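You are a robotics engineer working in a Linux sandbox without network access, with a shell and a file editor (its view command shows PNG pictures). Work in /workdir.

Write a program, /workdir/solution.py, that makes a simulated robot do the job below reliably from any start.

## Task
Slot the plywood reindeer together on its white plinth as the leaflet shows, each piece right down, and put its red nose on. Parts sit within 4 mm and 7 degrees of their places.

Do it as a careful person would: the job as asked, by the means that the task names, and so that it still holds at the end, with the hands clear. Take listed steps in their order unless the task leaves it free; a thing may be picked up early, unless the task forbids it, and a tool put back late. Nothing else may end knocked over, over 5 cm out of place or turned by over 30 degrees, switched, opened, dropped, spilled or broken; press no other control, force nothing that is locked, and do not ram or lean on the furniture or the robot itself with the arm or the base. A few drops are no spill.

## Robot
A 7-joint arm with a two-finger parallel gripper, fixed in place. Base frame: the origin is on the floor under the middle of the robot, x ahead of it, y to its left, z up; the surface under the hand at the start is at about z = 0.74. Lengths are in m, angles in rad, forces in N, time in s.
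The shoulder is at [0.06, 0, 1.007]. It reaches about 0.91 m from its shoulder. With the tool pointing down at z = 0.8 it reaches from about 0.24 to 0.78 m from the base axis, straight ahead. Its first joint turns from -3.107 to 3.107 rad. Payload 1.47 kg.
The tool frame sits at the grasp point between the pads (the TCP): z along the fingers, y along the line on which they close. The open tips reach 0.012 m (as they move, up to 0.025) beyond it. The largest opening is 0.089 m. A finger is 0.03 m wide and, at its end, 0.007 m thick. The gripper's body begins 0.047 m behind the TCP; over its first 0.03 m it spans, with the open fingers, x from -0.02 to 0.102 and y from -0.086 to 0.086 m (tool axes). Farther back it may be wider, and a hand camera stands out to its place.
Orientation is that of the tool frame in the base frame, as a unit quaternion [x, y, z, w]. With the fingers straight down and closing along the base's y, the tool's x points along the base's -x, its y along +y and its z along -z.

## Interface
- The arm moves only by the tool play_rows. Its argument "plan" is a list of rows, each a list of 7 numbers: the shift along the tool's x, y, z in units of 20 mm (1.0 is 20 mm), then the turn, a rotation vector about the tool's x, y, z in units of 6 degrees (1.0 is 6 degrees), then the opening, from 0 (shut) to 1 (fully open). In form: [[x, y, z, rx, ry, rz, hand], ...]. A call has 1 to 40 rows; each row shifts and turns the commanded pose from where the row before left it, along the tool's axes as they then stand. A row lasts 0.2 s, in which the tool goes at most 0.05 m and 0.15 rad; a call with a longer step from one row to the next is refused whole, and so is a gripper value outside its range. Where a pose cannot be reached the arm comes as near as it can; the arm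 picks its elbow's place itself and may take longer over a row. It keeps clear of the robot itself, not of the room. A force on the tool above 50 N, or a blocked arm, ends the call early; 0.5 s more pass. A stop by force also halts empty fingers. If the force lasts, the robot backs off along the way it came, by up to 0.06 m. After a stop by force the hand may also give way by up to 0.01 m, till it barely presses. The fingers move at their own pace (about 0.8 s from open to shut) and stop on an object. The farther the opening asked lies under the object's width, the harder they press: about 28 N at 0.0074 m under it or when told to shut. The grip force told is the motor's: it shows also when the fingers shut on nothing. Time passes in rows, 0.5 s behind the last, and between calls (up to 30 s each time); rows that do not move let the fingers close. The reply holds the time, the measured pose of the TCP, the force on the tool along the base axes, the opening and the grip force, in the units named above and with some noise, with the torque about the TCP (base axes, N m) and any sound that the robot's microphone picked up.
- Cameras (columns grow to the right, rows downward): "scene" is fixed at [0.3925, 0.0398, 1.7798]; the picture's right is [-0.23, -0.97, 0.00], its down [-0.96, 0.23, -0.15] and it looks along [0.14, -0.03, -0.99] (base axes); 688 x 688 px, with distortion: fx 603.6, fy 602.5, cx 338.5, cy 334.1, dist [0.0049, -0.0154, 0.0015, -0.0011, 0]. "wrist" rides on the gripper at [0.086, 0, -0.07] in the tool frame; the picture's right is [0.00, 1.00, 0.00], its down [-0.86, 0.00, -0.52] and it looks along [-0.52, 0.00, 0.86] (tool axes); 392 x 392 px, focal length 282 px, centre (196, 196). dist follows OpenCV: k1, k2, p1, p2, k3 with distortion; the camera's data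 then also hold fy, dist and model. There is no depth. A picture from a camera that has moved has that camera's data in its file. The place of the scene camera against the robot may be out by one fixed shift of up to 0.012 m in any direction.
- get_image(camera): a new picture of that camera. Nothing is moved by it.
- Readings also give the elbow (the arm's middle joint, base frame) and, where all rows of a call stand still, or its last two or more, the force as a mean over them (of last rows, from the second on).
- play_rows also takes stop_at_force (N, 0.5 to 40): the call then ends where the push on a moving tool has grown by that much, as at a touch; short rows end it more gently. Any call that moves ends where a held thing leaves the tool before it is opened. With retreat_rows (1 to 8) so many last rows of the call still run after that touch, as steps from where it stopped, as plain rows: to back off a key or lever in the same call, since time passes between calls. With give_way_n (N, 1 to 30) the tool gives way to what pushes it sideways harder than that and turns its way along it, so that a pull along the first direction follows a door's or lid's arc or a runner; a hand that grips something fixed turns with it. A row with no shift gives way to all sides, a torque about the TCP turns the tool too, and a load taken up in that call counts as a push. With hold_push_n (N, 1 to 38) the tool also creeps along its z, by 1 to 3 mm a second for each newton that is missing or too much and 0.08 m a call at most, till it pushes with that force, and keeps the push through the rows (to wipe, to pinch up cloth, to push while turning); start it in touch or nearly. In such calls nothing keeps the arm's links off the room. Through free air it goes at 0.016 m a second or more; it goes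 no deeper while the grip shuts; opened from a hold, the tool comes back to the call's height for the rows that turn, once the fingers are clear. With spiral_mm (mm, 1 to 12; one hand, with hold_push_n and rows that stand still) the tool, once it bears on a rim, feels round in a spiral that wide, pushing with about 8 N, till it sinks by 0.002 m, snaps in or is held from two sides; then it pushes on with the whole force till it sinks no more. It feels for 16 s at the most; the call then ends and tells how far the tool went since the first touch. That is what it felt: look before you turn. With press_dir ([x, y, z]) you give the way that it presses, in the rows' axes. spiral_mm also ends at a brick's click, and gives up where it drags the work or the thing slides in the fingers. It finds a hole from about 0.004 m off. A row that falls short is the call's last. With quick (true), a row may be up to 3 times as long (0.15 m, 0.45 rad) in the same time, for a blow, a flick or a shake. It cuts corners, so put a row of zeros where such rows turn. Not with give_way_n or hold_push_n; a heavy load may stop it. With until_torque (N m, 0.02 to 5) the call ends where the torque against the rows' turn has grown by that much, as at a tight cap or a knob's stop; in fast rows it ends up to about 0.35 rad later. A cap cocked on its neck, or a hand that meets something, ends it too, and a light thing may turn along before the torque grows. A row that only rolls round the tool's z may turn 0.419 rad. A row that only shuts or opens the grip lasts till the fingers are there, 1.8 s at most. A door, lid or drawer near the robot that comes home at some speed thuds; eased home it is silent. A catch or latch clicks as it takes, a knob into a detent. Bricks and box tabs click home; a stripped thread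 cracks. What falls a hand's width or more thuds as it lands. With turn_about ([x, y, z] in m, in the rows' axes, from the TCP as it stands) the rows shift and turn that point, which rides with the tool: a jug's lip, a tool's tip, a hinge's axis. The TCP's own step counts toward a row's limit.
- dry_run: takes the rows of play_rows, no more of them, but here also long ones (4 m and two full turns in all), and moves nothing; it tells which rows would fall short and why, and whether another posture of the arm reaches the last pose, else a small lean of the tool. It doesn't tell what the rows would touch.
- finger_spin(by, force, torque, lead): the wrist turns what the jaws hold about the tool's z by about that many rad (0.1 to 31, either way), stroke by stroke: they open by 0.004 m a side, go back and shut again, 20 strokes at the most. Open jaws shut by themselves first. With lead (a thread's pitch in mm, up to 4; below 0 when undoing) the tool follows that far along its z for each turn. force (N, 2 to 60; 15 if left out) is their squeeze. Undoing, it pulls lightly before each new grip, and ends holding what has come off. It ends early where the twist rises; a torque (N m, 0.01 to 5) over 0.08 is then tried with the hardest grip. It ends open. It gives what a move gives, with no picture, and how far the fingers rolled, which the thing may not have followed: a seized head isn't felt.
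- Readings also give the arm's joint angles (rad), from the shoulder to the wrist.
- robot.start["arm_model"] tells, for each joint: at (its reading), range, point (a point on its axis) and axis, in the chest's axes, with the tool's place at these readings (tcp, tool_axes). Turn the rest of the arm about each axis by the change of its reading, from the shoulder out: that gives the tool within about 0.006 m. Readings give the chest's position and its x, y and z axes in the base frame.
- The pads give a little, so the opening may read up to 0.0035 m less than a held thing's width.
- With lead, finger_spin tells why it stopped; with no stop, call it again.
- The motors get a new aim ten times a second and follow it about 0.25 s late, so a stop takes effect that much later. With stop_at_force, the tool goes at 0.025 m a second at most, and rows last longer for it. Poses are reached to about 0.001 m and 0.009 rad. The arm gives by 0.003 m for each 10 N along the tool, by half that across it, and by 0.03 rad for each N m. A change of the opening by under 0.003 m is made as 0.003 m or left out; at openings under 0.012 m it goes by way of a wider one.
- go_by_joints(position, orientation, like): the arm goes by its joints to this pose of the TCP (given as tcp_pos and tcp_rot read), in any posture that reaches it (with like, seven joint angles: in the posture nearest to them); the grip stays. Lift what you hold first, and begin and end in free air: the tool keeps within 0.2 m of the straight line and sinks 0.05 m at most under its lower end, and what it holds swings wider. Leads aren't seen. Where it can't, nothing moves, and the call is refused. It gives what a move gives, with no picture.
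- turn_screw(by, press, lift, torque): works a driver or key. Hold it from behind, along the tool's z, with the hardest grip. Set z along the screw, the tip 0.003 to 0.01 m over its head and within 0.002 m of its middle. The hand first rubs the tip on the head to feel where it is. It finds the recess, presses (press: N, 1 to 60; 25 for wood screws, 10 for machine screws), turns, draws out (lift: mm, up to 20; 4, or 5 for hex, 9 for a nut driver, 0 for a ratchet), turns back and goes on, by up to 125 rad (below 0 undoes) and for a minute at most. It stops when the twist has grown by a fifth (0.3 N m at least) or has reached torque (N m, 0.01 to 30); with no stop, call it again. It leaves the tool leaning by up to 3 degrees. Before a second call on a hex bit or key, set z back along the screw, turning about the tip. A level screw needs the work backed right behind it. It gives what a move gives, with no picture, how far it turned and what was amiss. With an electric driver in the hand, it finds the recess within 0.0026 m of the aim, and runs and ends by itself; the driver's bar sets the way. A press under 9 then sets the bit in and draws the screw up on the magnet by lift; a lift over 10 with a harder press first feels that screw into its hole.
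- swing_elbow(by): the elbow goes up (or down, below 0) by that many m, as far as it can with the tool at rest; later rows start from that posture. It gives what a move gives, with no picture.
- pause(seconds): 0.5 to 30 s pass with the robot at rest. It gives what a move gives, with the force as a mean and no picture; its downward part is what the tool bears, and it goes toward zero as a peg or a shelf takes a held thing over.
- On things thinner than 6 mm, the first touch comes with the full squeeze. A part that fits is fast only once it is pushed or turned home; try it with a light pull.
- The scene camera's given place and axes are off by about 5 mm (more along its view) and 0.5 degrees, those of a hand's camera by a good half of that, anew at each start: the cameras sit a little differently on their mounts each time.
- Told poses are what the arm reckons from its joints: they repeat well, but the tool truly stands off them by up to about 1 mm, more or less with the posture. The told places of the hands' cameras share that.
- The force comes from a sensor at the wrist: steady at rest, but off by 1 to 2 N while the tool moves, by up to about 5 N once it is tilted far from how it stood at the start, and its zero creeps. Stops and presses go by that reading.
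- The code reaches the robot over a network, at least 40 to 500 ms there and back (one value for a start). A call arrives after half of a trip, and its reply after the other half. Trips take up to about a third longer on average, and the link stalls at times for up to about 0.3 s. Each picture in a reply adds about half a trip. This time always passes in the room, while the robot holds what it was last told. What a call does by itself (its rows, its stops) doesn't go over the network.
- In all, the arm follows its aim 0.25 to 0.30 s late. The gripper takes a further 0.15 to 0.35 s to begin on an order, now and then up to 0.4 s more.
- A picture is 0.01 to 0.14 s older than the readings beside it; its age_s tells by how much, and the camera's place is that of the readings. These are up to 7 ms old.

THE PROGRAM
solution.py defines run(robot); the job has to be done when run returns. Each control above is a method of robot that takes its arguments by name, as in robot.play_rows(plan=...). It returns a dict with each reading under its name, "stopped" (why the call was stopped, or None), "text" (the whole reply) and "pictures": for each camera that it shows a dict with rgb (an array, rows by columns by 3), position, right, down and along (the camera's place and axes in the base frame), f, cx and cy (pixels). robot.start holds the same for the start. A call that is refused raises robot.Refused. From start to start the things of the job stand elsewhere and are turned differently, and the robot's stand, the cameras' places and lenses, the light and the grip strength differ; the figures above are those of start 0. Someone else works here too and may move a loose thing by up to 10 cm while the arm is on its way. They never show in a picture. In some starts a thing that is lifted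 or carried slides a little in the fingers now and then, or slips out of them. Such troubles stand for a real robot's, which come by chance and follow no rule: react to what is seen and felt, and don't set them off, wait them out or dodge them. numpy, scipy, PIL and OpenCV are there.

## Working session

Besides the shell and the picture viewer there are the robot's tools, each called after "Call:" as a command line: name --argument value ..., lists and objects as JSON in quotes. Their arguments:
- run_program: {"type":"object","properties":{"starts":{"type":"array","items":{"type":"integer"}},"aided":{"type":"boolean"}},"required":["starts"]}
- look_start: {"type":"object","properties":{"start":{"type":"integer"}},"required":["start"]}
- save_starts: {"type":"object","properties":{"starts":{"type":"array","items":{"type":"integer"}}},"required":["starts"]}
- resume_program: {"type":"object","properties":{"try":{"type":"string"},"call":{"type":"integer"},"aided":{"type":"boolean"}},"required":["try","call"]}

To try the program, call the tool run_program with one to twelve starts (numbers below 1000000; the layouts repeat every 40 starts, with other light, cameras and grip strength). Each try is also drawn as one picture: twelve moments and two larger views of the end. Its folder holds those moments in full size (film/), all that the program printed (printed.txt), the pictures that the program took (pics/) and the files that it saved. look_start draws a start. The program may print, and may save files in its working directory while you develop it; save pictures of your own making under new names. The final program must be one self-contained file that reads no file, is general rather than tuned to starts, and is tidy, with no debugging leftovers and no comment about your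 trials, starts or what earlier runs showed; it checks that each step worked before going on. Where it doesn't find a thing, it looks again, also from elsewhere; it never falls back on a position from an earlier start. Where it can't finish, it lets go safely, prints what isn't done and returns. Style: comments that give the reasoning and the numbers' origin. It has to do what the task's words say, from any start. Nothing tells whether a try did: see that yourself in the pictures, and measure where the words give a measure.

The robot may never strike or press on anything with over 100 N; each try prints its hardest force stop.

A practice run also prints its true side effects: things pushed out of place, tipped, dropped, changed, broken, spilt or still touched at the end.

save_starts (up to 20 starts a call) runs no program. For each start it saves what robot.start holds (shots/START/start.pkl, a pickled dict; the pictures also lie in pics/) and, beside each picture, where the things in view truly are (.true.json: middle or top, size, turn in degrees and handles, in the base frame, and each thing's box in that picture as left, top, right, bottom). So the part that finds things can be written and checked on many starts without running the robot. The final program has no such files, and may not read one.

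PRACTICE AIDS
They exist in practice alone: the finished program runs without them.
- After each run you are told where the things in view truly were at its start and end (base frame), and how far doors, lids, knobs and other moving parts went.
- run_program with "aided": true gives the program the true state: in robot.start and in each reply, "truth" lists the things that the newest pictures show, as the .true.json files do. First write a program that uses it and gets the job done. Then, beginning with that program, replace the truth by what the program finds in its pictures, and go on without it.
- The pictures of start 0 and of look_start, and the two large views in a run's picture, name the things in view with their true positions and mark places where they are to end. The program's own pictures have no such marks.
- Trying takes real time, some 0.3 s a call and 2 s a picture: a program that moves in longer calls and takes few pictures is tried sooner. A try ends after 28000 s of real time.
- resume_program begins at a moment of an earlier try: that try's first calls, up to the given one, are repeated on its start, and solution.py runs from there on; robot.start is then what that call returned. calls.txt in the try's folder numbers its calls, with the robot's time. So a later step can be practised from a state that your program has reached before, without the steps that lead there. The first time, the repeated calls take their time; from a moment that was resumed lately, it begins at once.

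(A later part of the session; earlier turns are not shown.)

```bash
cd /workdir; cat src/c_vision.py; cat src/d_arm.py
```

```text
# --------------------------------------------------------------------------------------------------
# Seeing
# --------------------------------------------------------------------------------------------------

# The wrist camera in the tool frame, as given; its axes are the picture's right, down and along.
MOUNT = pose((86, 0, -70), y=-31.1, z=90)
BOARD_HUE = np.array([0.22, 0.48])
SQUARE = np.ones((3, 3), np.uint8)


def hues(rgb):
    """log R/G and log G/B, which shade leaves nearly alone."""
    return -np.diff(np.log(rgb + 6), axis=-1)


def colour_share(rgb, colour, white):
    """For each pixel, how surely it has the kit's colour of that name (0 to 1). Counted from
    white, the hues are: board (0.22, 0.48), brown (0.6, 0.63), red (1.5, 0), cream (0.07, 0.24)."""
    a, b = np.moveaxis(hues(rgb) - white, -1, 0)
    light = rgb.max(-1)
    redness = a - 0.45 * np.maximum(b, 0.15)  # nil for the board, in light as in shade
    if colour == "brown":
        return ramp(redness, 0.10, 0.20) * ramp(a - b, 0.55, 0.35) * ramp(light, 16, 28)
    if colour == "red":
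        return ramp(a - np.maximum(b, 0), 0.35, 0.55) * ramp(light, 20, 35)
    if colour == "cream":
        yellow = b + white[1] * ramp(light, 235, 255)  # overexposure takes the cast away
        return ramp(yellow, 0.07, 0.13) * ramp(b, 0.39, 0.32) * ramp(a, 0.21, 0.15) * ramp(light, 40, 70)
    if colour == "board":
        return ramp(b, 0.22, 0.32) * ramp(redness, 0.25, 0.15) * ramp(light, 30, 50)
    return ramp(np.hypot(a, b), 0.28, 0.18) * ramp(light, 70, 120)


class Picture:
    """A wrist picture, with the pose of the tool and the fingers' opening as it was taken."""

    def __init__(self, raw, tcp, opening):
        self.rgb = raw["rgb"].astype(np.float32)
        self.f, self.centre = raw["f"], np.array([raw["cx"], raw["cy"]]) - 0.5
        # The camera's axes are told more finely than the tool's; its place less steadily.
        axes = Rotation.from_matrix(np.array([raw["right"], raw["down"], raw["along"]]).T)
        self.tool = pose(tcp)
        self.tool[:3, :3] = axes.as_matrix() @ MOUNT[:3, :3].T
        self.fingers = Thing("fingers", None, [], [box(*b) for b in finger_limits(opening)])
        self.fingers.pose = self.tool
        self.shares = {}

    def shows(self, pixels, margin=0):
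        last = np.array(self.rgb.shape[1::-1]) - 1
        return ((pixels >= margin) & (pixels <= last - margin)).all(-1)


def read(image, pixels, smooth=cv2.INTER_LINEAR):
    """The image's values at a table of pixel positions; nil outside it."""
    return cv2.remap(image, pixels.astype(np.float32), None, smooth)


class Eyes:
    """Finds things of known shape in wrist pictures and measures their poses."""

    def __init__(self, things):
        self.things = things
        self.mount = MOUNT
        self.white = np.array([0.03, 0.09])  # the hue of white in middling light, till it is measured
        self.dice = np.random.default_rng(0)

    def share(self, picture, colour):
        key = colour, tuple(self.white)
        if key not in picture.shares:
            smooth = cv2.GaussianBlur(picture.rgb, (0, 0), 0.6)
            picture.shares[key] = colour_share(smooth, colour, self.white).astype(np.float32)
        return picture.shares[key]

    def eye(self, picture):
        return apply(picture.tool, self.mount[:3, 3])

    def project(self, picture, points, mount=None):
        p = apply(inv(picture.tool @ (self.mount if mount is None else mount)), points)
        return p[..., :2] / np.maximum(p[..., 2:], 1) * picture.f + picture.centre

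    def others(self, thing):
        return [other for other in self.things if other.pose is not None and other is not thing]

    def hidden(self, tool, points, things):
        """Which of the points (base frame) lie behind one of the things, with the tool at tool."""
        hidden = np.zeros(len(points), bool)
        for thing in things:
            local = inv(thing.pose_at(tool))
            eye, own = apply(local @ tool, self.mount[:3, 3]), apply(local, points)
            for solid in thing.solids:
                hidden[~hidden] = solid.hides(eye, own[~hidden])
        return hidden

    def covered(self, picture, things):
        """The pixels that the things cover."""
        mask = np.zeros(picture.rgb.shape[:2], np.uint8)
        for thing in things:
            T = thing.pose_at(picture.tool)
            for solid in thing.solids:
                for polygon in solid.polygons(apply(inv(T), self.eye(picture))):
                    pixels = np.clip(self.project(picture, apply(T, polygon)), -9999, 9999)
                    cv2.fillPoly(mask, [pixels.round().astype(np.int32)], 1)
        return mask

    # Finding, by colour ---------------------------------------------------------------------------

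    def evidence(self, thing, picture):
        """Per pixel: up to 1 where it has the thing's colour, -0.6 where not, and 0 where the
        fingers, another piece or the leaflet may hide it or be mistaken for it."""
        rivals = [other for other in self.others(thing) if other.colour not in ("white", "board")]
        free = 1 - cv2.dilate(self.covered(picture, [picture.fingers, *rivals]), SQUARE)
        # Where two colours meet, a line of mixed pixels may have the thing's colour: drop it.
        share = cv2.morphologyEx(self.share(picture, thing.colour), cv2.MORPH_OPEN, SQUARE)
        return (1.6 * share - 0.6) * free

    def top_view(self, pictures, images, xs, ys, height):
        """The images' mean on a level plane, as a table over xs and ys; 0 where none shows it."""
        points = lattice(xs, ys, [height]).reshape(len(xs), len(ys), 3)
        total = count = 0
        for picture, image in zip(pictures, images):
            pixels = self.project(picture, points)
            free = 1 - self.covered(picture, [picture.fingers]).astype(np.float32)
            total, count = total + read(image * free, pixels), count + read(free, pixels)
        return total / np.maximum(count, 1)

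    def find_slab(self, thing, pictures, height):
        """Puts the thing on the level patch of its colour and size that has other colours all
        round it. Its x points to the robot's right, its y away from the robot."""
        cell, (length, width) = 5.0, thing.shapes[0].high / 5.0
        xs, ys = np.arange(150, 1000, cell), np.arange(-700, 700, cell)
        shares = [self.share(picture, thing.colour) for picture in pictures]
        image, best = self.top_view(pictures, shares, xs, ys, height), -np.inf
        offsets = np.arange(-int(1.3 * length) - 5, int(1.3 * length) + 6)
        grid = lattice(offsets, offsets, [0]).reshape(len(offsets), -1, 3)
        for yaw in np.arange(-180, 0, 2):
            x, y, _ = np.moveaxis(abs(apply(pose(z=-yaw), grid)), -1, 0)
            outside = np.maximum(x - length, y - width)
            inner, ring = outside < 0, (outside >= 0) & (outside < 5)
            match = cv2.filter2D(image, -1, inner / inner.sum() - ring / ring.sum())
            if match.max() > best:
                best, (i, j) = match.max(), np.unravel_index(match.argmax(), match.shape)
                thing.pose = pose((xs[i], ys[j], height), z=yaw)
        return best

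    def balance_white(self, board, pictures):
        """Takes the colour cast from the board, since the white plinth is often overexposed."""
        pixels = [picture.rgb[self.covered(picture, [board]) * self.share(picture, "board") > 0.5]
                  for picture in pictures]
        self.white = np.median(hues(np.vstack(pixels)), 0) - BOARD_HUE

    def guesses(self, piece, pictures, places):
        """Starts for a search, at those of the places that have the piece's colour in all pictures
        that show them: poses upright, lying flat and turned anyhow, each lot with its spread."""
        votes = np.zeros(len(places))
        for picture in pictures:
            wide = cv2.dilate(self.evidence(piece, picture), SQUARE)
            seen = np.concatenate([read(wide, self.project(picture, part[None]))[0]
                                   for part in np.array_split(places, len(places) // 30000 + 1)])
            votes += np.where(seen < 0, 3 * seen, seen)
        if votes.max() < 0.5:
            return []
        chance, count, lots = ramp(votes / votes.max(), 0.3, 1) ** 2, 4000, []
        for tilts, sway in ((np.zeros((count, 3)), 0),
                            (self.dice.choice([-90, 90], (count, 1)) * [1, 0, 0], 0),
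                            (Rotation.random(count, self.dice).as_rotvec(degrees=True), 12)):
            middles = self.dice.choice(places, count, p=chance / chance.sum())
            spins = twisted(np.c_[middles, self.dice.uniform(0, 360, (count, 1)) * UP])
            poses = spins @ twisted(np.c_[0 * tilts, tilts]) @ pose(-piece.middle)
            lots.append((poses, np.array([8, 8, 8, sway, sway, 12])))
        return lots if piece.flat else lots[:1]

    def overlap(self, thing, poses, pictures, images):
        """For each pose, the sum of the images over the pixels that the thing would cover."""
        (points, areas), total = thing.patches, 0
        for picture, image in zip(pictures, images):
            T = inv(self.mount if thing.held else picture.tool @ self.mount) @ poses
            p = apply(T, points)
            depth = np.maximum(p[..., 2], 30)
            size = np.maximum(-dot(areas @ np.swapaxes(T[:, :3, :3], 1, 2), p), 0) / depth ** 3
            pixels = p[..., :2] / depth[..., None] * picture.f + picture.centre
            total = total + dot(size, read(image, pixels)) * picture.f ** 2
        return total

    def climb(self, piece, poses, spread, pictures, sharp):
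        """Improves the best of the poses by ever smaller random steps about the piece's middle
        (spread: three shifts and three turns), and gives the few that end best."""
        soft = [cv2.GaussianBlur(image, (0, 0), 1.5) for image in sharp]
        scores = self.overlap(piece, poses, pictures, soft)
        for scale, count, images in ((1, 24, soft), (0.5, 12, soft), (0.25, 6, sharp), (0.12, 3, sharp)):
            poses = piece.distinct(poses[np.argsort(-scores)[:600]], count)
            for _ in range(4):
                steps = self.dice.normal(size=(len(poses), 40, 6)) * spread * scale
                steps[:, 0] = 0
                middles = twisted(np.c_[apply(poses, piece.middle), np.zeros((len(poses), 3))])
                trials = middles[:, None] @ twisted(steps) @ (inv(middles) @ poses)[:, None]
                tried = self.overlap(piece, trials.reshape(-1, 4, 4), pictures, images).reshape(-1, 40)
                poses, scores = trials[np.arange(len(poses)), tried.argmax(1)], tried.max(1)
        return poses[scores > 0.7 * scores.max()]

    def search(self, piece, pictures, lots):
        """Gives the piece the pose, reached from any of the lots of starts, that best agrees with
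        the pictures in both colour and edges. Gives the share of its edges that agree."""
        sharp = [self.evidence(piece, picture) for picture in pictures]
        results = [(0.0, 0.0, piece.pose)]
        for poses, spread in lots:
            for piece.pose in self.climb(piece, poses, spread, pictures, sharp):
                agreement = self.fit([piece], pictures, 0.4 * spread + 0.5, about=pose(piece.place))
                score = sum((image * self.covered(picture, [piece])).sum()
                            for picture, image in zip(pictures, sharp))
                results.append((agreement * score, agreement, piece.pose))
        _, agreement, piece.pose = max(results, key=lambda result: result[0])
        return agreement

    # Measuring, by edges --------------------------------------------------------------------------

    def visible_edges(self, thing, picture):
        """Edge points (the thing's frame), their pixels, outward normals there, silhouette flags."""
        T = thing.pose_at(picture.tool)
        eye = apply(inv(T), self.eye(picture))
        point, out, rim = map(np.concatenate, zip(*(shape.edges(eye) for shape in thing.shapes)))
        pixels, sight = self.project(picture, apply(T, point)), unit(eye - point)
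        others = [*self.others(thing), picture.fingers]
        # Both sides of an edge must be in sight, or another thing's edge would be taken for it.
        keep = picture.shows(pixels, 5)
        keep[keep] = ~self.hidden(picture.tool, apply(T, point + 0.8 * out)[keep], [*others, thing])
        keep[keep] = ~self.hidden(picture.tool, apply(T, point - out + 1.5 * sight)[keep], others)
        point, out, rim, pixels = point[keep], out[keep], rim[keep], pixels[keep]
        along = np.cross(out, sight[keep])
        normals = unit(self.project(picture, apply(T, point + 0.1 * along)) - pixels)[:, ::-1] * [1, -1]
        outward = self.project(picture, apply(T, point + 0.1 * out)) - pixels
        return point, pixels, normals * np.sign(dot(normals, outward))[:, None], rim

    def find_edges(self, picture, colour, pixels, normals, rim, reach):
        """Looks along each normal, up to reach pixels each way, for a step that has the thing's
        colour on its inner side. Gives its offset, and how much to trust it (0 to 1)."""
        s = np.arange(-reach - 2.5, reach + 2.6, 0.5)
        line = pixels[:, None] + s[:, None] * normals[:, None]
        aside = (normals[:, ::-1] * [1, -1])[:, None]
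        rgb = sum(read(picture.rgb, line + k * aside, cv2.INTER_CUBIC) for k in (-1, 0, 1)) / 3
        share = read(self.share(picture, colour), line)
        step = norm(rgb[:, 5:-3] - rgb[:, 3:-5], axis=2)
        before, here, after = step[:, :-2], step[:, 1:-1], step[:, 2:]
        inner, outer, s = share[:, 1:-9], share[:, 9:-1], s[5:-5]
        # Grain alone makes steps of about 2 grey levels in the dark and 2 % in the light.
        clear = here / (3 + 0.03 * rgb[:, 5:-5].max(2))
        trust = clear ** 2 / (clear ** 2 + 4) * (clear > 0.8) * (here >= before) * (here > after)
        trust *= np.where(rim[:, None], (0.15 + 0.85 * inner) * (1 - 0.6 * outer), 0.4 * inner * outer)
        rows, best = np.arange(len(pixels)), (trust * here ** 0.5 * np.exp(-(s / reach) ** 2)).argmax(1)
        a, b, c = before[rows, best], here[rows, best], after[rows, best]
        peak = np.clip((a - c) / np.minimum(2 * (a - 2 * b + c), -1e-6), -0.5, 0.5)
        return s[best] + 0.5 * peak, trust[rows, best]

    def fit(self, group, pictures, sigma, reaches=(6, 3, 2), about=None, calibrate=False):
        """Moves the things of the group, as one, till their edges lie on those in the pictures.

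        sigma tells how well the pose was known before: three shifts and three turns, in the frame
        about (the first thing's, if left out). With calibrate the camera's mount is fitted too.
        Gives the share of the visible silhouette that was found in its place."""
        about = group[0].pose if about is None else about
        before, mount = [thing.pose for thing in group], self.mount
        # A seventh unknown takes up glare, which moves all edges of a bright thing outward (px).
        sigma = np.r_[sigma, 0.2, [4, 4, 4, 0.6, 0.6, 0.6] if calibrate else []]
        x, agreement = np.zeros(len(sigma)), 0.0

        def moved(x):
            return about @ twisted(x[:6]) @ inv(about), mount @ twisted(x[7:]) if calibrate else mount

        def misses(x):
            move, camera = moved(x)
            return np.concatenate([
                dot(self.project(picture, apply(parent @ move, points), camera) - found, normals)
                + x[6] * rim for picture, parent, points, found, normals, _, rim in seen])

        for reach in reaches:
            seen = []
            for picture in pictures:
                for thing, first in zip(group, before):
                    points, pixels, normals, rim = self.visible_edges(thing, picture)
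                    if len(points):
                        offset, trust = self.find_edges(picture, thing.colour, pixels, normals, rim, reach)
                        parent = picture.tool if thing.held else np.eye(4)
                        found = pixels + offset[:, None] * normals
                        seen.append((picture, parent, apply(first, points), found, normals, trust, rim))
            if not seen:
                return 0.0
            trust, rim = np.concatenate([s[5] for s in seen]), np.concatenate([s[6] for s in seen])
            miss = misses(x)
            slopes = np.stack([(misses(x + 0.01 * e) - miss) / 0.01 for e in np.eye(len(x))], 1)
            # An edge is found to 0.2 px, but its neighbours share its error: each counts as 1 px.
            change = np.zeros(len(x))
            for width in np.geomspace(reach, reach / 4, 6):
                weight = trust / (1 + ((miss + slopes @ change) / width) ** 2) ** 2
                normal = slopes.T @ (weight[:, None] * slopes) + np.diag(sigma ** -2.0)
                change = -np.linalg.solve(normal, slopes.T @ (weight * miss) + x / sigma ** 2)
            x = x + change
            move, self.mount = moved(x)
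            for thing, first in zip(group, before):
                thing.pose = move @ first
            good = (abs(miss + slopes @ change) < 1.0) & (trust > 0.2)
            agreement = good[rim].sum() / max(rim.sum(), 20)
        return agreement


# --------------------------------------------------------------------------------------------------
# Moving
# --------------------------------------------------------------------------------------------------

OPEN = 88.8  # the widest opening
ELBOW_UP = [0, 0, 0, 1.8, 0, 1.35, 0]  # joint angles that leave the wrist most room to turn


class Setback(Exception):
    """A step did not work. The job goes on from a new look at things."""


class NoWay(Setback):
    """No clear way was found; the arm has not moved."""


def hand_pose(place, yaw, lean=0):
    """Fingers down; at yaw 180 they close along y and the camera is on the far side. A lean tips
    the hand toward the camera's side, which lowers the camera."""
    return pose(place, z=yaw, y=180 - lean)


def view_pose(target, distance, yaw, pitch):
    """The tool's pose when the camera looks at target, pitch degrees off straight down."""
    camera = pose(target, z=yaw, y=180 - pitch) @ pose((0, 0, -distance), z=90)
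    return camera @ inv(MOUNT)


def swing_and_spin(T):
    """The tool's attitude as a swing away from straight down, and a spin about the upright that
    is counted from 'camera away from the robot', where the last joint is in mid range."""
    swing = turn_between(-UP, T[..., :3, 2])
    x_axis = Rotation.from_rotvec(-swing, degrees=True).apply(T[..., :3, 0].copy())
    return swing, wrap(heading(x_axis) - heading(T[..., :3, 3]))


def between(a, b, step):
    """Poses from a (left out) to b, at most step mm and 7 degrees apart. The hand never spins
    through 'camera toward the robot', where the last joint has its ends."""
    ends = []
    for T in (a, b):
        swing, spin = swing_and_spin(T)
        ends.append(np.r_[T[:3, 3], swing, 180 + spin + heading(T[:3, 3])])
    change = ends[1] - ends[0]
    count = int(max(norm(change[:3]) / step, (norm(change[3:6]) + abs(change[6])) / 7)) + 1
    return [twisted(v[:6]) @ hand_pose((0, 0, 0), v[6]) for v in np.linspace(*ends, count + 1)[1:]]


class Arm:
    """The robot's calls, in millimetres and poses."""

    def __init__(self, robot):
        self.robot, self.reply = robot, robot.start
        self.shoulder = 1000 * np.add(robot.start["chest position"], robot.start["arm_model"]["point"][1])
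        self.opening = OPEN  # as asked for

    @property
    def pose(self):
        T = pose(1000 * np.array(self.reply["tcp_pos"]))
        T[:3, :3] = Rotation.from_quat(self.reply["tcp_rot"]).as_matrix()
        return T

    @property
    def width(self):
        return 1000 * self.reply["width"]

    def rows(self, path):
        poses = np.array([self.pose, *path])
        steps = twist_of(inv(poses[:-1]) @ poses[1:]) / [20, 20, 20, 6, 6, 6]
        return [[*map(float, step), float(self.opening / OPEN)] for step in steps]

    def can_follow(self, path):
        """Asks the robot whether all of the path is in reach; one call takes 40 rows."""
        path = [path[i] for i in np.unique(np.linspace(0, len(path) - 1, 40).round().astype(int))]
        try:
            return "every row is in reach" in self.robot.dry_run(plan=self.rows(path))["text"]
        except self.robot.Refused:
            return False

    def follow(self, path, touch=None):
        """Goes along the path and comes to rest. With touch (N) it goes slowly and stops at that
        force; gives whether it did."""
        rows = self.rows([*path, path[-1], path[-1]])
        guard = {"stop_at_force": touch} if touch else {}
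        for first in range(0, len(rows), 40):
            self.reply = self.robot.play_rows(plan=rows[first:first + 40], **guard)
            stopped = self.reply["stopped"]
            if stopped and touch and "left the tool" not in stopped:
                return True
            if stopped:
                raise Setback(stopped)
        if norm(self.pose[:3, 3] - path[-1][:3, 3]) > 12:
            raise Setback("the arm fell short of its goal")
        return False

    def straight(self, goal, step=15, touch=None):
        return self.follow(between(self.pose, goal, step), touch)

    def grip(self, opening):
        self.opening = min(opening, OPEN)
        self.reply = self.robot.play_rows(plan=[[0, 0, 0, 0, 0, 0, float(self.opening / OPEN)]])

    def unfold(self, goal):
        """Goes to goal by the joints, into the elbow-up posture."""
        turn = Rotation.from_matrix(goal[:3, :3]).as_quat()
        self.reply = self.robot.go_by_joints(
            position=(goal[:3, 3] / 1000).tolist(), orientation=turn.tolist(), like=ELBOW_UP)

    def picture(self):
        raw = self.robot.get_image(camera="wrist")["pictures"]["wrist"]
        return Picture(raw, self.pose[:3, 3], self.width)
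```

```bash
cd /workdir; cat src/e_plan.py; cat fake.py
```

```text
# --------------------------------------------------------------------------------------------------
# Planning: where the hand has room, how to take a piece, and where to put it
# --------------------------------------------------------------------------------------------------

# The hand behind the fingers, as boxes in the tool frame (measured in scene pictures): palm, body,
# a block opposite the camera, the camera, its bracket, and the wrist.
HAND = np.array([((-24, 24), (-50, 50), (-90, -47)), ((-37, 37), (-50, 50), (-160, -90)),
                 ((-58, -30), (-20, 20), (-135, -85)), ((72, 117), (-17, 17), (-105, -68)),
                 ((37, 90), (-6, 6), (-140, -85)), ((-48, 48), (-48, 48), (-290, -160))])
GAP = 9.0  # how much wider than a piece the fingers open
STANDOFF = 40.0  # the straight way to and from a grip
LIFT = 25.0  # the straight way up from where a piece lies; rails and pegs are 12 mm high at most
HOVER = 10.0  # how far over the mouth of its slot a piece is measured and aimed

Grip = namedtuple("Grip", "pose width cost")  # the tool's pose in the piece's frame
Transfer = namedtuple("Transfer", "grip target seats")  # target: the piece's pose at the end


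def hand_limits(opening, margin, sweep=0.0):
    """Lower and upper corners of the hand's boxes, grown by margin (those behind the fingers are
    less well known and get 3 mm more), and drawn out backward by sweep."""
    limits = np.vstack([finger_limits(opening), HAND + [-3, 3]]) + [-margin, margin]
    return limits[..., 0] - [0, 0, sweep], limits[..., 1]


def any_inside(points, low, high):
    near = points[((points > low.min(0)) & (points < high.max(0))).all(1)][:, None]
    return ((near > low) & (near < high)).all(2).any()


def pinch(width, lean, depth):
    """The tool's pose for a pinch at the origin of a frame whose z points down and whose y is the
    closing line. The pads' lowest corner is depth under the origin, and the strip of the pads that
    is level with the origin is centred on it."""
    pad = apply(pose(y=-lean), lattice(np.linspace(-15, 15, 31), [0], np.linspace(-25, 0, 26)))
    down = depth - pad[:, 2].max()
    middle = pad[abs(pad[:, 2] + down) < 3, 0].mean()
    return pose((-middle, 0, down), y=-lean) @ pose((0, 0, -fingertip(width)))


# Near the table the hand can lean 60 degrees with the camera on top, and 30 with it underneath.
LEANS = (0, -15, 15, -22, 22, -30, 30, -45, -60)


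def plate_grips(piece):
    """Grips by the faces, from any side; and by the edges, which can turn a lying piece upright."""
    grips = []
    for rank, (x, z) in enumerate(FACE_HOLDS[piece.kind]):
        for turn, yaw in lattice(np.arange(-180, 180, 15), (0, 180)):
            # Turned about a point of the pads, 10 mm behind the tips.
            T = pose((x, 0, z + 10), y=turn) @ hand_pose((0, 0, fingertip(PLY) - 10), yaw)
            grips.append(Grip(T, PLY, 6 * rank))
    for rank, (x, z, direction, width) in enumerate(EDGE_HOLDS[piece.kind]):
        # The tips stop 1.5 or 3 mm short of the far face, which may lie on the table.
        pinches = [(pinch(width, lean, PLY / 2 - short), 8 * short) for lean in LEANS for short in (1.5, 3)]
        for face, flip, shift in lattice((-90, 90), (0, 180), (0, -4, 4, -8, 8)):
            frame = pose((x, 0, z), y=-direction, x=face, z=90 + flip) @ pose((shift, 0, 0))
            grips += [Grip(frame @ T, width, 40 + 10 * rank + 2 * abs(shift) + cost) for T, cost in pinches]
    return grips


def ball_grips(piece):
    """Grips from all round, but for those that would put a pad on the flat."""
    width, grips = 2 * NOSE.radius, []
    pinches = [(pinch(width, lean, depth), 6 * (7 - depth)) for lean in LEANS for depth in (7, 4.5)]
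    for yaw, shift in lattice(np.arange(0, 360, 15), (0, -6, 6)):
        frame = inv(piece.pose) @ hand_pose(piece.place, yaw) @ pose((shift, 0, 0))
        if abs(frame[2, 1]) < 0.65:  # the flat spans 36 degrees round the axis; this keeps 13 off it
            grips += [Grip(frame @ T, width, 3 * abs(shift) + cost) for T, cost in pinches]
    return grips


class Space:
    """The free space among the known things, with one of them left out."""

    def __init__(self, things, board, shoulder, without=None):
        cloud = np.vstack([apply(thing.pose, thing.skin) for thing in things
                           if thing.pose is not None and thing is not without])
        self.cloud = cloud[np.argsort(cloud[:, 2])]
        self.tree = cKDTree(self.cloud, balanced_tree=False, compact_nodes=False)
        self.board, self.shoulder = board.pose, shoulder
        self.table = board.pose[2, 3] - BOARD_THICKNESS

    def posture(self, T):
        """With the elbow up: the elbow, the wrist joint, how much reach is left, and the wrist's
        bend and roll. From the arm's model: the links are 298 and 351 mm long, the forearm's axis
        is 12.75 degrees off its link, and the wrist joint is 247 behind and 76 beside the TCP."""
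        def across(v, axis):
            return unit(v - dot(v, axis)[..., None] * axis)

        z = T[..., :3, 2]
        point = T[..., :3, 3] - 247 * z - self.shoulder
        forearm = unit(unit(point) - 0.5 * UP)
        for _ in range(3):
            wrist = point - 76 * across(forearm, z)
            span = norm(wrist, axis=-1, keepdims=True)
            line, above = unit(wrist), across(UP, unit(wrist))
            angle = np.arccos(np.clip((351 ** 2 + span ** 2 - 298 ** 2) / (2 * 351 * span), -1, 1))
            forearm = np.cos(angle + 0.2225) * line - np.sin(angle + 0.2225) * above
        elbow = wrist + 351 * (np.sin(angle) * above - np.cos(angle) * line)
        roll = angle_between(across(z, forearm), -across(line + above, forearm))
        return elbow + self.shoulder, wrist + self.shoulder, 649 - span[..., 0], angle_between(forearm, z), roll

    def strain(self, T):
        """How awkward a pose is, in degrees of lean; infinite where the arm should not go. A wrist
        that is nearly straight, or rolled far, would have to spin fast for a small move."""
        _, _, reach, bend, roll = self.posture(T)
        swing, spin = swing_and_spin(T)
        lean = norm(swing, axis=-1)
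        cost = (0.6 * lean + 60 * ramp(reach, 45, 8) + 50 * ramp(bend, 32, 10) + 40 * ramp(roll, 80, 125)
                + 0.05 * abs(spin) + 40 * ramp(abs(spin), 120, 160))
        return np.where((reach > 8) & (bend > 10) & (roll < 125) & (abs(spin) < 160) & (lean < 95), cost, np.inf)

    def clear(self, T, opening, margin, sweep=0.0):
        """Whether hand and forearm stay margin away from everything, and within the table's ends,
        which lie 660 mm either side of the board's middle with a wall behind one of them."""
        low, high = hand_limits(opening, margin, sweep)
        corners = apply(T, np.where(lattice(*[(0, 1)] * 3)[:, None], high, low).reshape(-1, 3))
        lowest = corners[:, 2].min()
        if lowest < self.table or abs(apply(inv(self.board), corners)[:, 0]).max() > 640:
            return False
        points = self.cloud[np.searchsorted(self.cloud[:, 2], lowest):]
        if any_inside(apply(inv(T), points), low, high):
            return False
        # The wrist joint's housing is up to 75 mm thick from its middle, the forearm less.
        elbow, wrist, *_ = self.posture(T)
        gaps, _ = self.tree.query(np.linspace(wrist, elbow, 7)[:5], distance_upper_bound=90)
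        return gaps.min() > 75 + margin

    def load_clear(self, points, margin):
        """Whether the points of a carried piece stay margin away from everything."""
        if margin <= 0:
            return True
        gaps, _ = self.tree.query(points, distance_upper_bound=margin)
        return np.isinf(gaps).all() and points[:, 2].min() > self.table + margin

    def within_reach(self, T):
        """The pose, drawn in toward the shoulder as far as is needed."""
        while self.posture(T)[2] < 15:
            T = pose(10 * unit(self.shoulder - T[:3, 3]) * [1, 1, 0]) @ T
        return T

    def route(self, start, goal, opening, load=None):
        """The lowest way, up, across and down, that keeps 12 mm from everything once it is away
        from its ends; None if there is none. load: a held piece's points in the tool frame."""
        def passable(T):
            away = min(norm(T[:3, 3] - start[:3, 3]) - 12, norm(T[:3, 3] - goal[:3, 3]))
            margin = np.clip(0.4 * away, -3, 12)
            return (self.posture(T)[2] > 3 and self.clear(T, opening, margin)
                    and (load is None or self.load_clear(apply(T, load), margin)))

        step = 35 if load is None else 25
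        top = max(start[2, 3], goal[2, 3])
        for height in [None, *np.arange(top, max(top + 1, self.table + 400), 20)]:
            corners = [self.within_reach(raised(T, height - T[2, 3])) for T in (start, goal) if height]
            stops = [start, *corners, goal]
            # Each leg ends with a row at rest, so that the arm does not cut the corner.
            legs = [[*between(a, b, step), b] for a, b in zip(stops, stops[1:]) if not np.allclose(a, b)]
            path = sum(legs, []) or [goal]
            if all(passable(path[i]) for i in np.argsort(np.arange(len(path)) % 4, kind="stable")):
                return path
        return None


class Planner:
    """Lists ways to move one piece nearer to its seat, the best first."""

    def __init__(self, piece, space):
        self.piece, self.space = piece, space
        self.grips = plate_grips(piece) if piece.flat else ball_grips(piece)
        self.seats = piece.parent.pose @ piece.seat @ piece.twins
        self.fits, self.takes = {}, {}

    def sorted_grips(self, grips, *places):
        """(grip, places) for all picks of one pose from each stack of places, by rising cost."""
        poses, costs = np.array([g.pose for g in grips]), np.array([g.cost for g in grips], float)
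        for stack in places:
            strains = self.space.strain((stack[None] @ poses[:, None]).reshape(-1, 4, 4))
            costs = costs[..., None] + strains.reshape(len(grips), *[1] * (costs.ndim - 1), -1)
        for flat in np.argsort(costs, None)[:np.isfinite(costs).sum()]:
            index, *picks = np.unravel_index(flat, costs.shape)
            if self.fits_hand(grips[index]):
                yield grips[index], *(stack[pick] for stack, pick in zip(places, picks))

    def fits_hand(self, grip):
        """Whether the open hand gets round the piece without touching it."""
        if id(grip) not in self.fits:
            points = apply(inv(grip.pose), self.piece.skin)
            self.fits[id(grip)] = not any_inside(points, *hand_limits(grip.width + GAP, 1.0, STANDOFF))
        return self.fits[id(grip)]

    def can_take(self, grip, place):
        """Whether the hand has room to come in, close, and lift the piece from place."""
        key, T, clear = (id(grip), place.tobytes()), place @ grip.pose, self.space.clear
        if key not in self.takes:
            self.takes[key] = (clear(T, grip.width, 0.6) and clear(T, grip.width + GAP, 0.6, STANDOFF)
                               and clear(raised(T, LIFT), grip.width, 1.0)
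                               and self.space.strain(T @ pose((0, 0, -STANDOFF))) < np.inf)
        return self.takes[key]

    def shortfall(self, grip, target, seats):
        """How far over target the hand must let go to have room; None if that is too far. In a
        slot, the piece slides the rest of the way if it is 9 mm in; elsewhere it may drop 8 mm."""
        def has_room(height):
            T = raised(target @ grip.pose, height)
            return clear(T, grip.width, margin) and clear(T, grip.width + GAP, margin, STANDOFF)

        clear, margin = self.space.clear, 1.2 if seats else 0.6
        most, top = (self.piece.travel - 9, self.piece.travel + HOVER) if seats else (8, LIFT)
        above = [raised(target @ grip.pose, height) for height in spaced(most, top, 12)]
        if not (has_room(most) and self.space.strain(above[-1]) < np.inf
                and all(clear(T, grip.width, margin) for T in above)):
            return None
        return next(height for height in spaced(0, most, 2) if has_room(height))

    def spots(self):
        """Places on the bare table before the board, the nearest first."""
        spots = apply(self.space.board, lattice((-300, -150, 0, 150, 300), [-235], [-BOARD_THICKNESS]))
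        return spots[np.argsort(norm(spots - self.piece.place, axis=1))]

    def resting(self, turns, spot):
        """Poses of the piece with these attitudes, resting on the table at spot."""
        poses = turns.copy()
        poses[:, :3, 3] = 0
        poses[:, :3, 3] = spot - apply(poses, self.piece.middle) * [1, 1, 0]
        poses[:, 2, 3] -= apply(poses, self.piece.skin)[..., 2].min(1) - spot[2]
        return poses

    def transfers(self):
        here = self.piece.pose[None]
        # The nose goes onto its peg only from an upright stand, where its axis is known exactly.
        if self.piece.flat or angle_between(here[0, :3, 2], UP) < 10:
            for grip, _, seat in self.sorted_grips(self.grips, here, self.seats):
                if self.can_take(grip, here[0]) and self.shortfall(grip, seat, True) is not None:
                    yield Transfer(grip, seat, True)
        takes = list(islice((grip for grip, _ in self.sorted_grips(self.grips, here)
                             if self.can_take(grip, here[0])), 150))
        if takes:
            yield from self.ways_to_lay_out(takes) if self.piece.flat else self.ways_to_right(takes)
            yield from self.ways_to_set_down(takes, here[0])

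    def ways_to_lay_out(self, takes):
        """A plate is laid flat in the open, turned so that it can go to its seat from there."""
        seating = list(islice((grip for grip, seat in self.sorted_grips(self.grips, self.seats)
                               if grip.width > PLY and self.shortfall(grip, seat, True) is not None), 30))
        turns = np.array([pose(z=yaw, x=face) for yaw in range(0, 360, 15) for face in (-90, 90)])
        rests = np.vstack([self.resting(turns, spot) for spot in self.spots()])
        tried = set()
        for onward, rest in self.sorted_grips(seating, rests) if seating else ():
            if rest.tobytes() not in tried and self.can_take(onward, rest):
                tried.add(rest.tobytes())
                yield from islice(self.ways_to_rest(takes, rest[None]), 2)

    def ways_to_right(self, takes):
        """The nose is set down as near upright as the hand can turn it: within 25 degrees it
        rights itself, else the next transfer goes on from where it settles."""
        options = []
        for grip, lean in ((grip, lean) for grip in takes for lean in LEANS):
            tilt = angle_between((hand_pose((0, 0, 0), 0, lean) @ inv(grip.pose))[:3, 2], UP)
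            options.append((3 * max(tilt, 6) + 0.4 * abs(lean) + grip.cost, grip, lean))
        for _, grip, lean in sorted(options, key=lambda option: option[0])[:60]:
            turns = np.array([hand_pose((0, 0, 0), yaw, lean) @ inv(grip.pose) for yaw in range(0, 360, 30)])
            rests = np.vstack([self.resting(turns, spot) for spot in self.spots()])
            yield from islice(self.ways_to_rest([grip], rests), 1)

    def ways_to_set_down(self, grips, place):
        """The piece is moved into the open as it is, to settle there as it will."""
        turns = np.array([pose(z=yaw) @ place for yaw in range(0, 360, 45)])
        for spot in self.spots():
            yield from self.ways_to_rest(grips[:20], self.resting(turns, spot))

    def ways_to_rest(self, grips, rests):
        for grip, rest in self.sorted_grips(grips, rests):
            points = apply(raised(rest, 12), self.piece.skin)
            if self.shortfall(grip, rest, False) is not None and self.space.load_clear(points, 10):
                yield Transfer(grip, rest, False)
from dev import *
def world(px,py,upto):
    board,plinth,pieces=make_kit()
    X=lambda x,y,z=0,h=749:pose((px+x,py+y,h),z=z)
    board.pose=X(55,0,-90); plinth.pose=X(0,0,-90,775)
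    for p,T in zip(pieces,(X(-15,265),X(-15,325),X(115,274.5,-90),X(-15,-255),X(-15,-320),X(-15,-190),X(105,-225,0,757))): p.pose=T
    racks=make_racks(board,plinth,pieces); lf=make_leaflet(); racks.pose=lf.pose=board.pose
    for p in pieces[:upto]: p.pose=p.parent.pose@p.seat
    return board,plinth,pieces,[board,plinth,*pieces,racks,lf]
SH=np.array([60.,0,1007])
def desc(T):
    sw,sp=swing_and_spin(T); z=T[:3,2]
    return f"tcp{T[:3,3].round()} spin{sp:.0f} lean{norm(sw):.0f}{'v' if T[2,0]<-.05 else '^'} to{heading(z):.0f}"
def tell(piece,tr,pl):
    g=tr.grip; a=piece.pose@g.pose; b=tr.target@g.pose; sp=pl.space
    po=lambda T:tuple(int(x) for x in sp.posture(T)[2:])
    return f"{'SEAT' if tr.seats else 'rest'} w{g.width} c{g.cost:.0f} tip{apply(g.pose,[0,0,fingertip(g.width)]).round()} | {desc(a)} {po(a)} -> {desc(b)} {po(b)} short {pl.shortfall(g,tr.target,tr.seats)} tilt{angle_between(tr.target[:3,2],UP):.0f}"
if __name__=='__main__':
  for px,py in ((582,-90),(632,110)):
    for k in range(7):
        board,plinth,pieces,things=world(px,py,k); p=pieces[k]; t0=time.time()
        pl=Planner(p,Space(things,board,SH,p)); tr=next(pl.transfers(),None); t1=time.time()
        g=tr.grip
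        path=pl.space.route(raised(p.pose@g.pose,LIFT),raised(tr.target@g.pose,p.travel+HOVER),g.width,apply(inv(g.pose),p.skin))
        print(p.name,tell(p,tr,pl),round(t1-t0,1),path and (len(path),int(max(T[2,3] for T in path))),round(time.time()-t1,1))
```

```bash
cd /workdir; cat src/f_job.py; cat show.py; cat t12.py
```

```text
# --------------------------------------------------------------------------------------------------
# The job
# --------------------------------------------------------------------------------------------------

TABLE = 740.0  # roughly, as the task gives it; the board's height is measured
SURE = 0.55  # the share of edges that agree is 0.7 to 0.95 for a right pose, under 0.45 for a wrong one
TOUCH = 4.0  # N: twice the force reading's error while the tool moves
# Slots are about 1 mm wider than the ply, so a piece that misses is tried again in steps of 0.7 mm.
RETRIES = 0.7 * np.array([(0, 0), (0, 0), (1, 0), (-1, 0), (0, 1), (0, -1), (2, 0), (-2, 0), (0, 2), (0, -2)])


class GiveUp(Exception):
    """The job cannot be finished."""


class Job:
    def __init__(self, robot):
        self.arm = Arm(robot)
        self.board, self.plinth, self.pieces = make_kit()
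        self.eyes = Eyes([self.plinth, *self.pieces])
        self.seated = []

    def space(self, without=None):
        return Space([self.board, *self.eyes.things], self.board, self.arm.shoulder, without)

    @property
    def held(self):
        return next((piece for piece in self.pieces if piece.held), None)

    def go(self, goal, opening=OPEN):
        """Goes round everything to goal, with the held piece or with the fingers at opening."""
        piece = self.held
        if piece:
            path = self.space(piece).route(self.arm.pose, goal, self.arm.width, apply(piece.pose, piece.skin))
        else:
            path = self.space().route(self.arm.pose, goal, max(opening, self.arm.width))
            if path is None:  # too tight here to open the fingers on the way
                path = self.space().route(self.arm.pose, goal, self.arm.width)
            else:
                self.arm.opening = opening
        if path is None:
            raise NoWay("there is no clear way")
        self.arm.follow(path)
        if not piece and self.arm.opening != opening:
            self.arm.grip(opening)

    # Looking --------------------------------------------------------------------------------------

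    def survey(self, again):
        """Pictures of the whole work place from 460 mm up. The camera zigzags, since from places
        in one line a plate can look edge on in all pictures. A second survey is taken from other
        places, and at a slant, to see what the first had hidden."""
        middle = np.array([600.0, 0, TABLE]) if self.board.pose is None else self.board.pose[:3, 3]
        ys = np.linspace(-375, 375, 6) * (1 if self.arm.pose[1, 3] < middle[1] else -1)
        pictures = []
        for index, y in enumerate(ys):
            near = (index + again) % 2
            target = (min(middle[0], 640) - (130 if near else 10), middle[1] + y, TABLE)
            view = view_pose(target, 460, 180 + 30 * np.sign(y) * (again > 0), 15 * near * (again > 0))
            if self.board.pose is None:
                self.arm.straight(view, 40)
            else:
                self.go(self.space().within_reach(view))
            pictures.append(self.arm.picture())
        return pictures

    def look_at(self, thing, count):
        """Pictures from count places that show much of the thing and lie well apart."""
        space, points, areas = self.space(), *thing.patches
        points, areas = apply(thing.pose, points), areas @ thing.pose[:3, :3].T
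        distance = 125 + 1.1 * thing.shapes[0].radius
        views = np.array([view_pose(thing.place, distance + farther, yaw, pitch) for farther in (0, 70)
                          for yaw in range(0, 360, 30) for pitch in (5, 25, 40, 55)])
        strains = space.strain(views)
        usable = [i for i in np.flatnonzero(strains < np.inf) if space.clear(views[i], OPEN, 12)]
        views, eyes = views[usable], apply(views[usable], self.eyes.mount[:3, 3])
        shown = np.array([np.maximum(dot(areas, unit(eye - points)), 0)
                          @ ~self.eyes.hidden(view, points + 1.5 * unit(areas), self.eyes.others(thing))
                          / norm(eye - thing.place) for view, eye in zip(views, eyes)])
        worth = np.sqrt(shown / shown.max(initial=1e-9)) - 0.003 * strains[usable]
        pictures = []
        while len(pictures) < count and (worth > 0).any():
            turns = abs(swing_and_spin(views)[1] - swing_and_spin(self.arm.pose)[1])
            best = np.where(worth > 0, worth * (1 - 0.002 * turns), -1).argmax()
            try:
                self.go(views[best])
            except NoWay:
                worth[best] = 0
                continue
            pictures.append(self.arm.picture())
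            worth = worth * ramp(angle_between(eyes - thing.place, eyes[best] - thing.place), 10, 60)
        return pictures

    def places(self, around=None):
        """Where a piece's middle may be: all over the table within reach, or near a given point."""
        table = self.board.pose[2, 3] - BOARD_THICKNESS
        places = lattice(np.arange(220, 900, 7), np.arange(-700, 700, 7), table + np.arange(5, 250, 7))
        x, y, _ = apply(inv(self.board.pose), places).T
        keep = (abs(x) < 650) & ((y < 165) | (abs(x) > 310))
        # Only the reindeer stands higher than the tallest piece.
        keep &= (places[:, 2] < table + 130) | (norm((places - self.plinth.place)[:, :2], axis=1) < 150)
        return places[keep if around is None else keep & (norm(places - around, axis=1) < 130)]

    def find_pieces(self, pictures):
        """Searches for all pieces whose pose is not known: the largest first, since a small one
        would also fit on a large one of its colour."""
        places = self.places()
        for piece in sorted(self.pieces, key=lambda piece: -len(piece.skin)):
            if piece.pose is None:
                lots = self.eyes.guesses(piece, pictures, places)
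                if self.eyes.search(piece, pictures, lots) < SURE:
                    piece.pose = None

    def get_bearings(self):
        """Finds the board, the plinth and the pieces, and calibrates the camera on the plinth."""
        eyes, board, plinth = self.eyes, self.board, self.plinth
        self.arm.unfold(hand_pose((480, 0, TABLE + 360), 180))
        pictures = []
        for again in range(3):
            board.pose = None
            pictures += self.survey(again)
            eyes.find_slab(board, pictures, TABLE + BOARD_THICKNESS)
            eyes.balance_white(board, pictures)
            eyes.find_slab(plinth, pictures, TABLE + BOARD_THICKNESS + PLINTH_HEIGHT)
            if eyes.fit([plinth], pictures, [5, 5, 10, 0.1, 0.1, 2], (8, 4, 2)) > SURE:
                break
        else:
            raise GiveUp("the plinth was not found")
        leaflet = make_leaflet()
        leaflet.pose = board.pose
        eyes.things.append(leaflet)
        self.find_pieces(pictures)
        # The camera sits up to 4 mm off its given place; that shows when the hand turns and leans.
        close = []
        for yaw, pitch in ((90, 40), (135, 8), (180, 35), (225, 8), (270, 40))[::self.sweep_order()]:
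            self.go(self.space().within_reach(view_pose(plinth.pose[:3, 3], 215, yaw, pitch)))
            close.append(self.arm.picture())
        if eyes.fit([plinth], close, [5, 5, 5, 0.1, 0.1, 2], (10, 5, 2, 2), calibrate=True) < SURE:
            raise GiveUp("the plinth could not be measured")
        board.pose[2, 3] = plinth.pose[2, 3] - PLINTH_HEIGHT
        eyes.fit([board], pictures, [5, 5, 0.01, 0.01, 0.01, 2], (8, 4, 2))
        for piece in self.pieces:
            if piece.pose is not None:
                eyes.fit([piece], pictures, [4, 4, 4, 1, 1, 2], about=pose(piece.place))
        racks = make_racks(board, plinth, self.pieces)
        racks.pose = leaflet.pose = board.pose
        eyes.things.append(racks)

    def sweep_order(self):
        return 1 if self.arm.pose[1, 3] < self.plinth.pose[1, 3] else -1

    def measure_reindeer(self, pictures):
        """Fits what is built so far, as one; then the body alone, which has play on the legs."""
        self.eyes.fit([self.plinth, *self.seated], pictures, [1, 1, 0.7, 0.1, 0.1, 0.3], (4, 2))
        for body in (piece for piece in self.seated if piece.kind == "body"):
            self.eyes.fit([body], pictures, [0.7, 0.5, 0.3, 0.5, 0.2, 0.5], (3, 2))

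    def measure(self, piece, pictures):
        """Whether the piece is in the pictures, about where it was thought to be."""
        if norm((piece.place - self.plinth.place)[:2]) < 150:
            self.measure_reindeer(pictures)
        turn = 3 if piece.flat else 0.01
        return self.eyes.fit([piece], pictures, [3, 3, 3, turn, turn, turn], (8, 4, 2), pose(piece.place)) > SURE

    def locate(self, piece):
        """Measures the piece from close by. If it is not there, looks round it, and then all over."""
        surveys = 0
        for _ in range(7):
            if piece.pose is None and surveys < 3:
                self.find_pieces(self.survey(surveys))
                surveys += 1
            if piece.pose is None:
                continue
            pictures, expected = self.look_at(piece, 2), piece.place
            if self.measure(piece, pictures):
                return pictures
            lots = self.eyes.guesses(piece, pictures, self.places(expected))
            if self.eyes.search(piece, pictures, lots) < SURE:
                piece.pose = None
        raise GiveUp(f"the {piece.name} could not be found")

    def is_seated(self, piece):
        """Right down (1.5 mm), and within well under the 4 mm and 7 degrees that the task allows."""
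        error = inv(piece.parent.pose @ piece.seat @ piece.twins) @ piece.pose
        shift = apply(error, piece.middle) - piece.middle
        turn = norm(twist_of(error)[:, 3:], axis=1) * piece.flat
        return ((norm(shift, axis=1) < 3) & (shift[:, 2] < 1.5) & (turn < 5)).any()

    def measure_in_hand(self, piece, picture):
        """A piece may slide down between the pads: finds how far, then fits its edges."""
        down = -picture.tool[2, :3] * [1, 0, 1]
        slides = np.arange(0, 45.0, 0.5)
        poses = twisted(np.outer(slides, [*unit(down), 0, 0, 0])) @ piece.pose
        scores = self.eyes.overlap(piece, poses, [picture], [self.eyes.evidence(piece, picture)])
        results = []
        for piece.pose in (poses[0], poses[scores.argmax()]):
            turn = np.array([0.4, 1.0, 0.4]) * (1 if piece.flat else 0.01)
            agreement = self.eyes.fit([piece], [picture], [0.7, 0.5, 1.0, *turn], about=pose((0, 0, 15)))
            results.append((agreement, piece.pose))
        agreement, piece.pose = max(results, key=lambda result: result[0])
        return agreement

    # Handling -------------------------------------------------------------------------------------

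    def choose(self, piece):
        """The best transfer for which there is a clear way that the arm can follow."""
        space, planner = self.space(), Planner(piece, self.space(piece))
        for transfer in islice(planner.transfers(), 25):
            grip, start = transfer.grip, piece.pose @ transfer.grip.pose
            standoff, lifted = start @ pose((0, 0, -STANDOFF)), raised(start, LIFT)
            end = transfer.target @ grip.pose
            there = space.route(self.arm.pose, standoff, grip.width + GAP)
            onward = there and planner.space.route(lifted, raised(end, self.hover(piece, transfer)),
                                                   grip.width, apply(inv(grip.pose), piece.skin))
            if onward and self.arm.can_follow([*there, start, start, *onward, end]):
                return transfer
        raise Setback("there is no room to take it")

    @staticmethod
    def hover(piece, transfer):
        return piece.travel + HOVER if transfer.seats else LIFT

    def take(self, piece, grip, pictures):
        arm = self.arm
        self.go(piece.pose @ grip.pose @ pose((0, 0, -STANDOFF)), grip.width + GAP)
        # The arm's own error changes with its posture, so the last look is taken from here.
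        turn = 0.5 if piece.flat else 0.01
        if self.eyes.fit([piece], [arm.picture()], [0.7, 0.7, 0.4, turn, turn, turn], (4, 2), pose(piece.place)) < 0.35:
            raise Setback("it is no longer where it was")
        goal = piece.pose @ grip.pose
        arm.straight(goal @ pose((0, 0, -0.6 * STANDOFF)), 8)
        if arm.straight(goal, 5, touch=1.5 * TOUCH):
            raise Setback("the fingers met something on their way in")
        arm.grip(0)
        if abs(arm.width - grip.width) > (2 if grip.width == PLY else 7):
            raise Setback(f"the fingers closed to {arm.width:.0f} mm, not {grip.width:.0f}")
        piece.pose, piece.held = inv(goal) @ piece.pose, True
        arm.straight(raised(arm.pose, LIFT), 8)

    def insert(self, piece, transfer):
        """Lowers the piece into its slot, gently; after a miss it looks and tries again."""
        arm, twin = self.arm, inv(piece.parent.pose @ piece.seat) @ transfer.target
        for offset in RETRIES:
            picture = arm.picture()
            self.measure_in_hand(piece, picture)
            self.measure_reindeer([picture])
            seat = piece.parent.pose @ pose((*offset, 0)) @ piece.seat @ twin
            grip = Grip(inv(piece.pose), arm.width, 0)
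            short = Planner(piece, self.space(piece)).shortfall(grip, seat, True)
            if short is None:
                raise Setback("it has moved too far in the fingers")
            goal = seat @ grip.pose
            arm.straight(raised(goal, piece.travel + 5), 5)
            arm.straight(raised(goal, piece.travel + 3), 2)
            arm.straight(raised(goal, short or -1.5), 3, touch=TOUCH)
            if arm.pose[2, 3] - goal[2, 3] < piece.travel - 6:
                return self.release(piece, seat)
            arm.straight(raised(goal, piece.travel + HOVER), 5)
        raise Setback("it does not go into its slot")

    def set_down(self, piece, transfer):
        arm = self.arm
        self.measure_in_hand(piece, arm.picture())
        goal = transfer.target @ transfer.grip.pose
        short = Planner(piece, self.space(piece)).shortfall(transfer.grip, transfer.target, False) or 0
        arm.straight(raised(goal, short - 0.3), 4, touch=TOUCH)
        self.release(piece, raised(arm.pose @ piece.pose, -short))

    def release(self, piece, place):
        self.arm.grip(self.arm.width + GAP)
        piece.pose, piece.held = place, False
        self.arm.straight(self.arm.pose @ pose((0, 0, -STANDOFF)), 10)

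    def transfer(self, piece, pictures):
        transfer = self.choose(piece)
        self.take(piece, transfer.grip, pictures)
        self.measure_in_hand(piece, self.arm.picture())
        self.go(raised(transfer.target @ inv(piece.pose), self.hover(piece, transfer)))
        (self.insert if transfer.seats else self.set_down)(piece, transfer)

    def free_hand(self):
        """After a setback: sets down what the fingers still hold, and backs off."""
        arm, piece = self.arm, self.held
        if piece and arm.width > 4:
            grip = Grip(inv(piece.pose), arm.width, 0)
            planner = Planner(piece, self.space(piece))
            for transfer in islice(planner.ways_to_set_down([grip], arm.pose @ piece.pose), 5):
                self.go(raised(transfer.target @ grip.pose, LIFT))
                return self.set_down(piece, transfer)
        if piece:
            piece.pose, piece.held = None, False
        elif arm.opening == 0:
            arm.grip(arm.width + GAP)
        arm.straight(arm.pose @ pose((0, 0, -STANDOFF / 2)), 10)

    def assemble(self):
        for piece in self.pieces:
            for _ in range(10):
                try:
                    pictures = self.locate(piece)
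                    if self.is_seated(piece):
                        break
                    self.transfer(piece, pictures)
                except Setback as setback:
                    print(f"{piece.name}: {setback}")
                    self.free_hand()
            else:
                raise GiveUp(f"the {piece.name} could not be put on")
            self.seated.append(piece)
            print(f"{piece.name}: seated")


def run(robot):
    job = Job(robot)
    try:
        job.get_bearings()
        job.assemble()
    except GiveUp as reason:
        print("Not done:", reason)
import sys,pickle,numpy as np
from PIL import Image,ImageDraw
def load(f): return pickle.load(open(f,'rb'))
def show(files,cols,scale,out='m.png',rot=True):
    ims=[]
    for f in files:
        d=load(f); p=list(d['pictures'].values())[0]
        im=Image.fromarray(p['rgb'])
        if rot and 'wrist' in d['pictures']: im=im.rotate(180)
        im=im.resize((int(392*scale),)*2,Image.LANCZOS); ImageDraw.Draw(im).text((4,4),f.split('/')[-1],fill=(255,255,0)); ims.append(im)
    w=ims[0].width
    W=Image.new('RGB',(w*cols,w*((len(ims)+cols-1)//cols)))
    for i,im in enumerate(ims): W.paste(im,(i%cols*w,i//cols*w))
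    W.save(out)
if __name__=='__main__':
    show([f'{sys.argv[3]}/{n}.pkl' for n in sys.argv[4:]],int(sys.argv[1]),float(sys.argv[2]))
from dev import *
PL={0:(582,10),1:(582,-40),3:(632,60),6:(632,60),9:(582,-40),13:(582,10),14:(582,-90),17:(582,10)}
ims=[]
for s,(px,py) in PL.items():
    ps=[pic(f'runs/019_start{s}/sv{i}.pkl') for i in range(5)]
    board,plinth,pieces=make_kit(); E=Eyes([plinth,*pieces]); t0=time.time()
    m=E.find_slab(board,ps,749); E.balance_white(board,ps); m2=E.find_slab(plinth,ps,775)
    a2=E.fit([plinth],ps,[5,5,10,.1,.1,2],(8,4,2)); a=E.fit([board],ps,[5,5,1,.1,.1,2],(8,4,2))
    print(s,round(m,2),round(a,2),twist_of(board.pose)-[px,py,0,0,0,0],round(m2,2),round(a2,2),twist_of(plinth.pose)-[px,py,0,0,0,0],E.white,round(time.time()-t0,1))
    lf=Thing('leaflet',None,[],[box((-310,310),(0,4),(0,330),pose((0,152,-9),x=-35))],12); lf.pose=board.pose; E.things.append(lf)
    places=lattice(np.arange(240,px+200,7),np.arange(py-600,py+600,7),np.arange(744,900,7))
    for i in (2,0,1,5,4,3,6):
        p=pieces[i]; t0=time.time(); g=E.guesses(p,ps,places); t1=time.time()
        a=E.search(p,ps,g)
        print('   ',p.name.ljust(10),round(a,2),p.pose[:3,3]-[px,py,0],round(heading(p.pose[:3,0])),round(angle_between(p.pose[:3,2],UP)),round(t1-t0,1),round(time.time()-t1,1))
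    ims+=[overlay(E,p,[plinth,*pieces],1.5) for p in ps[1:4]]
sheet(ims[:6],3)
```

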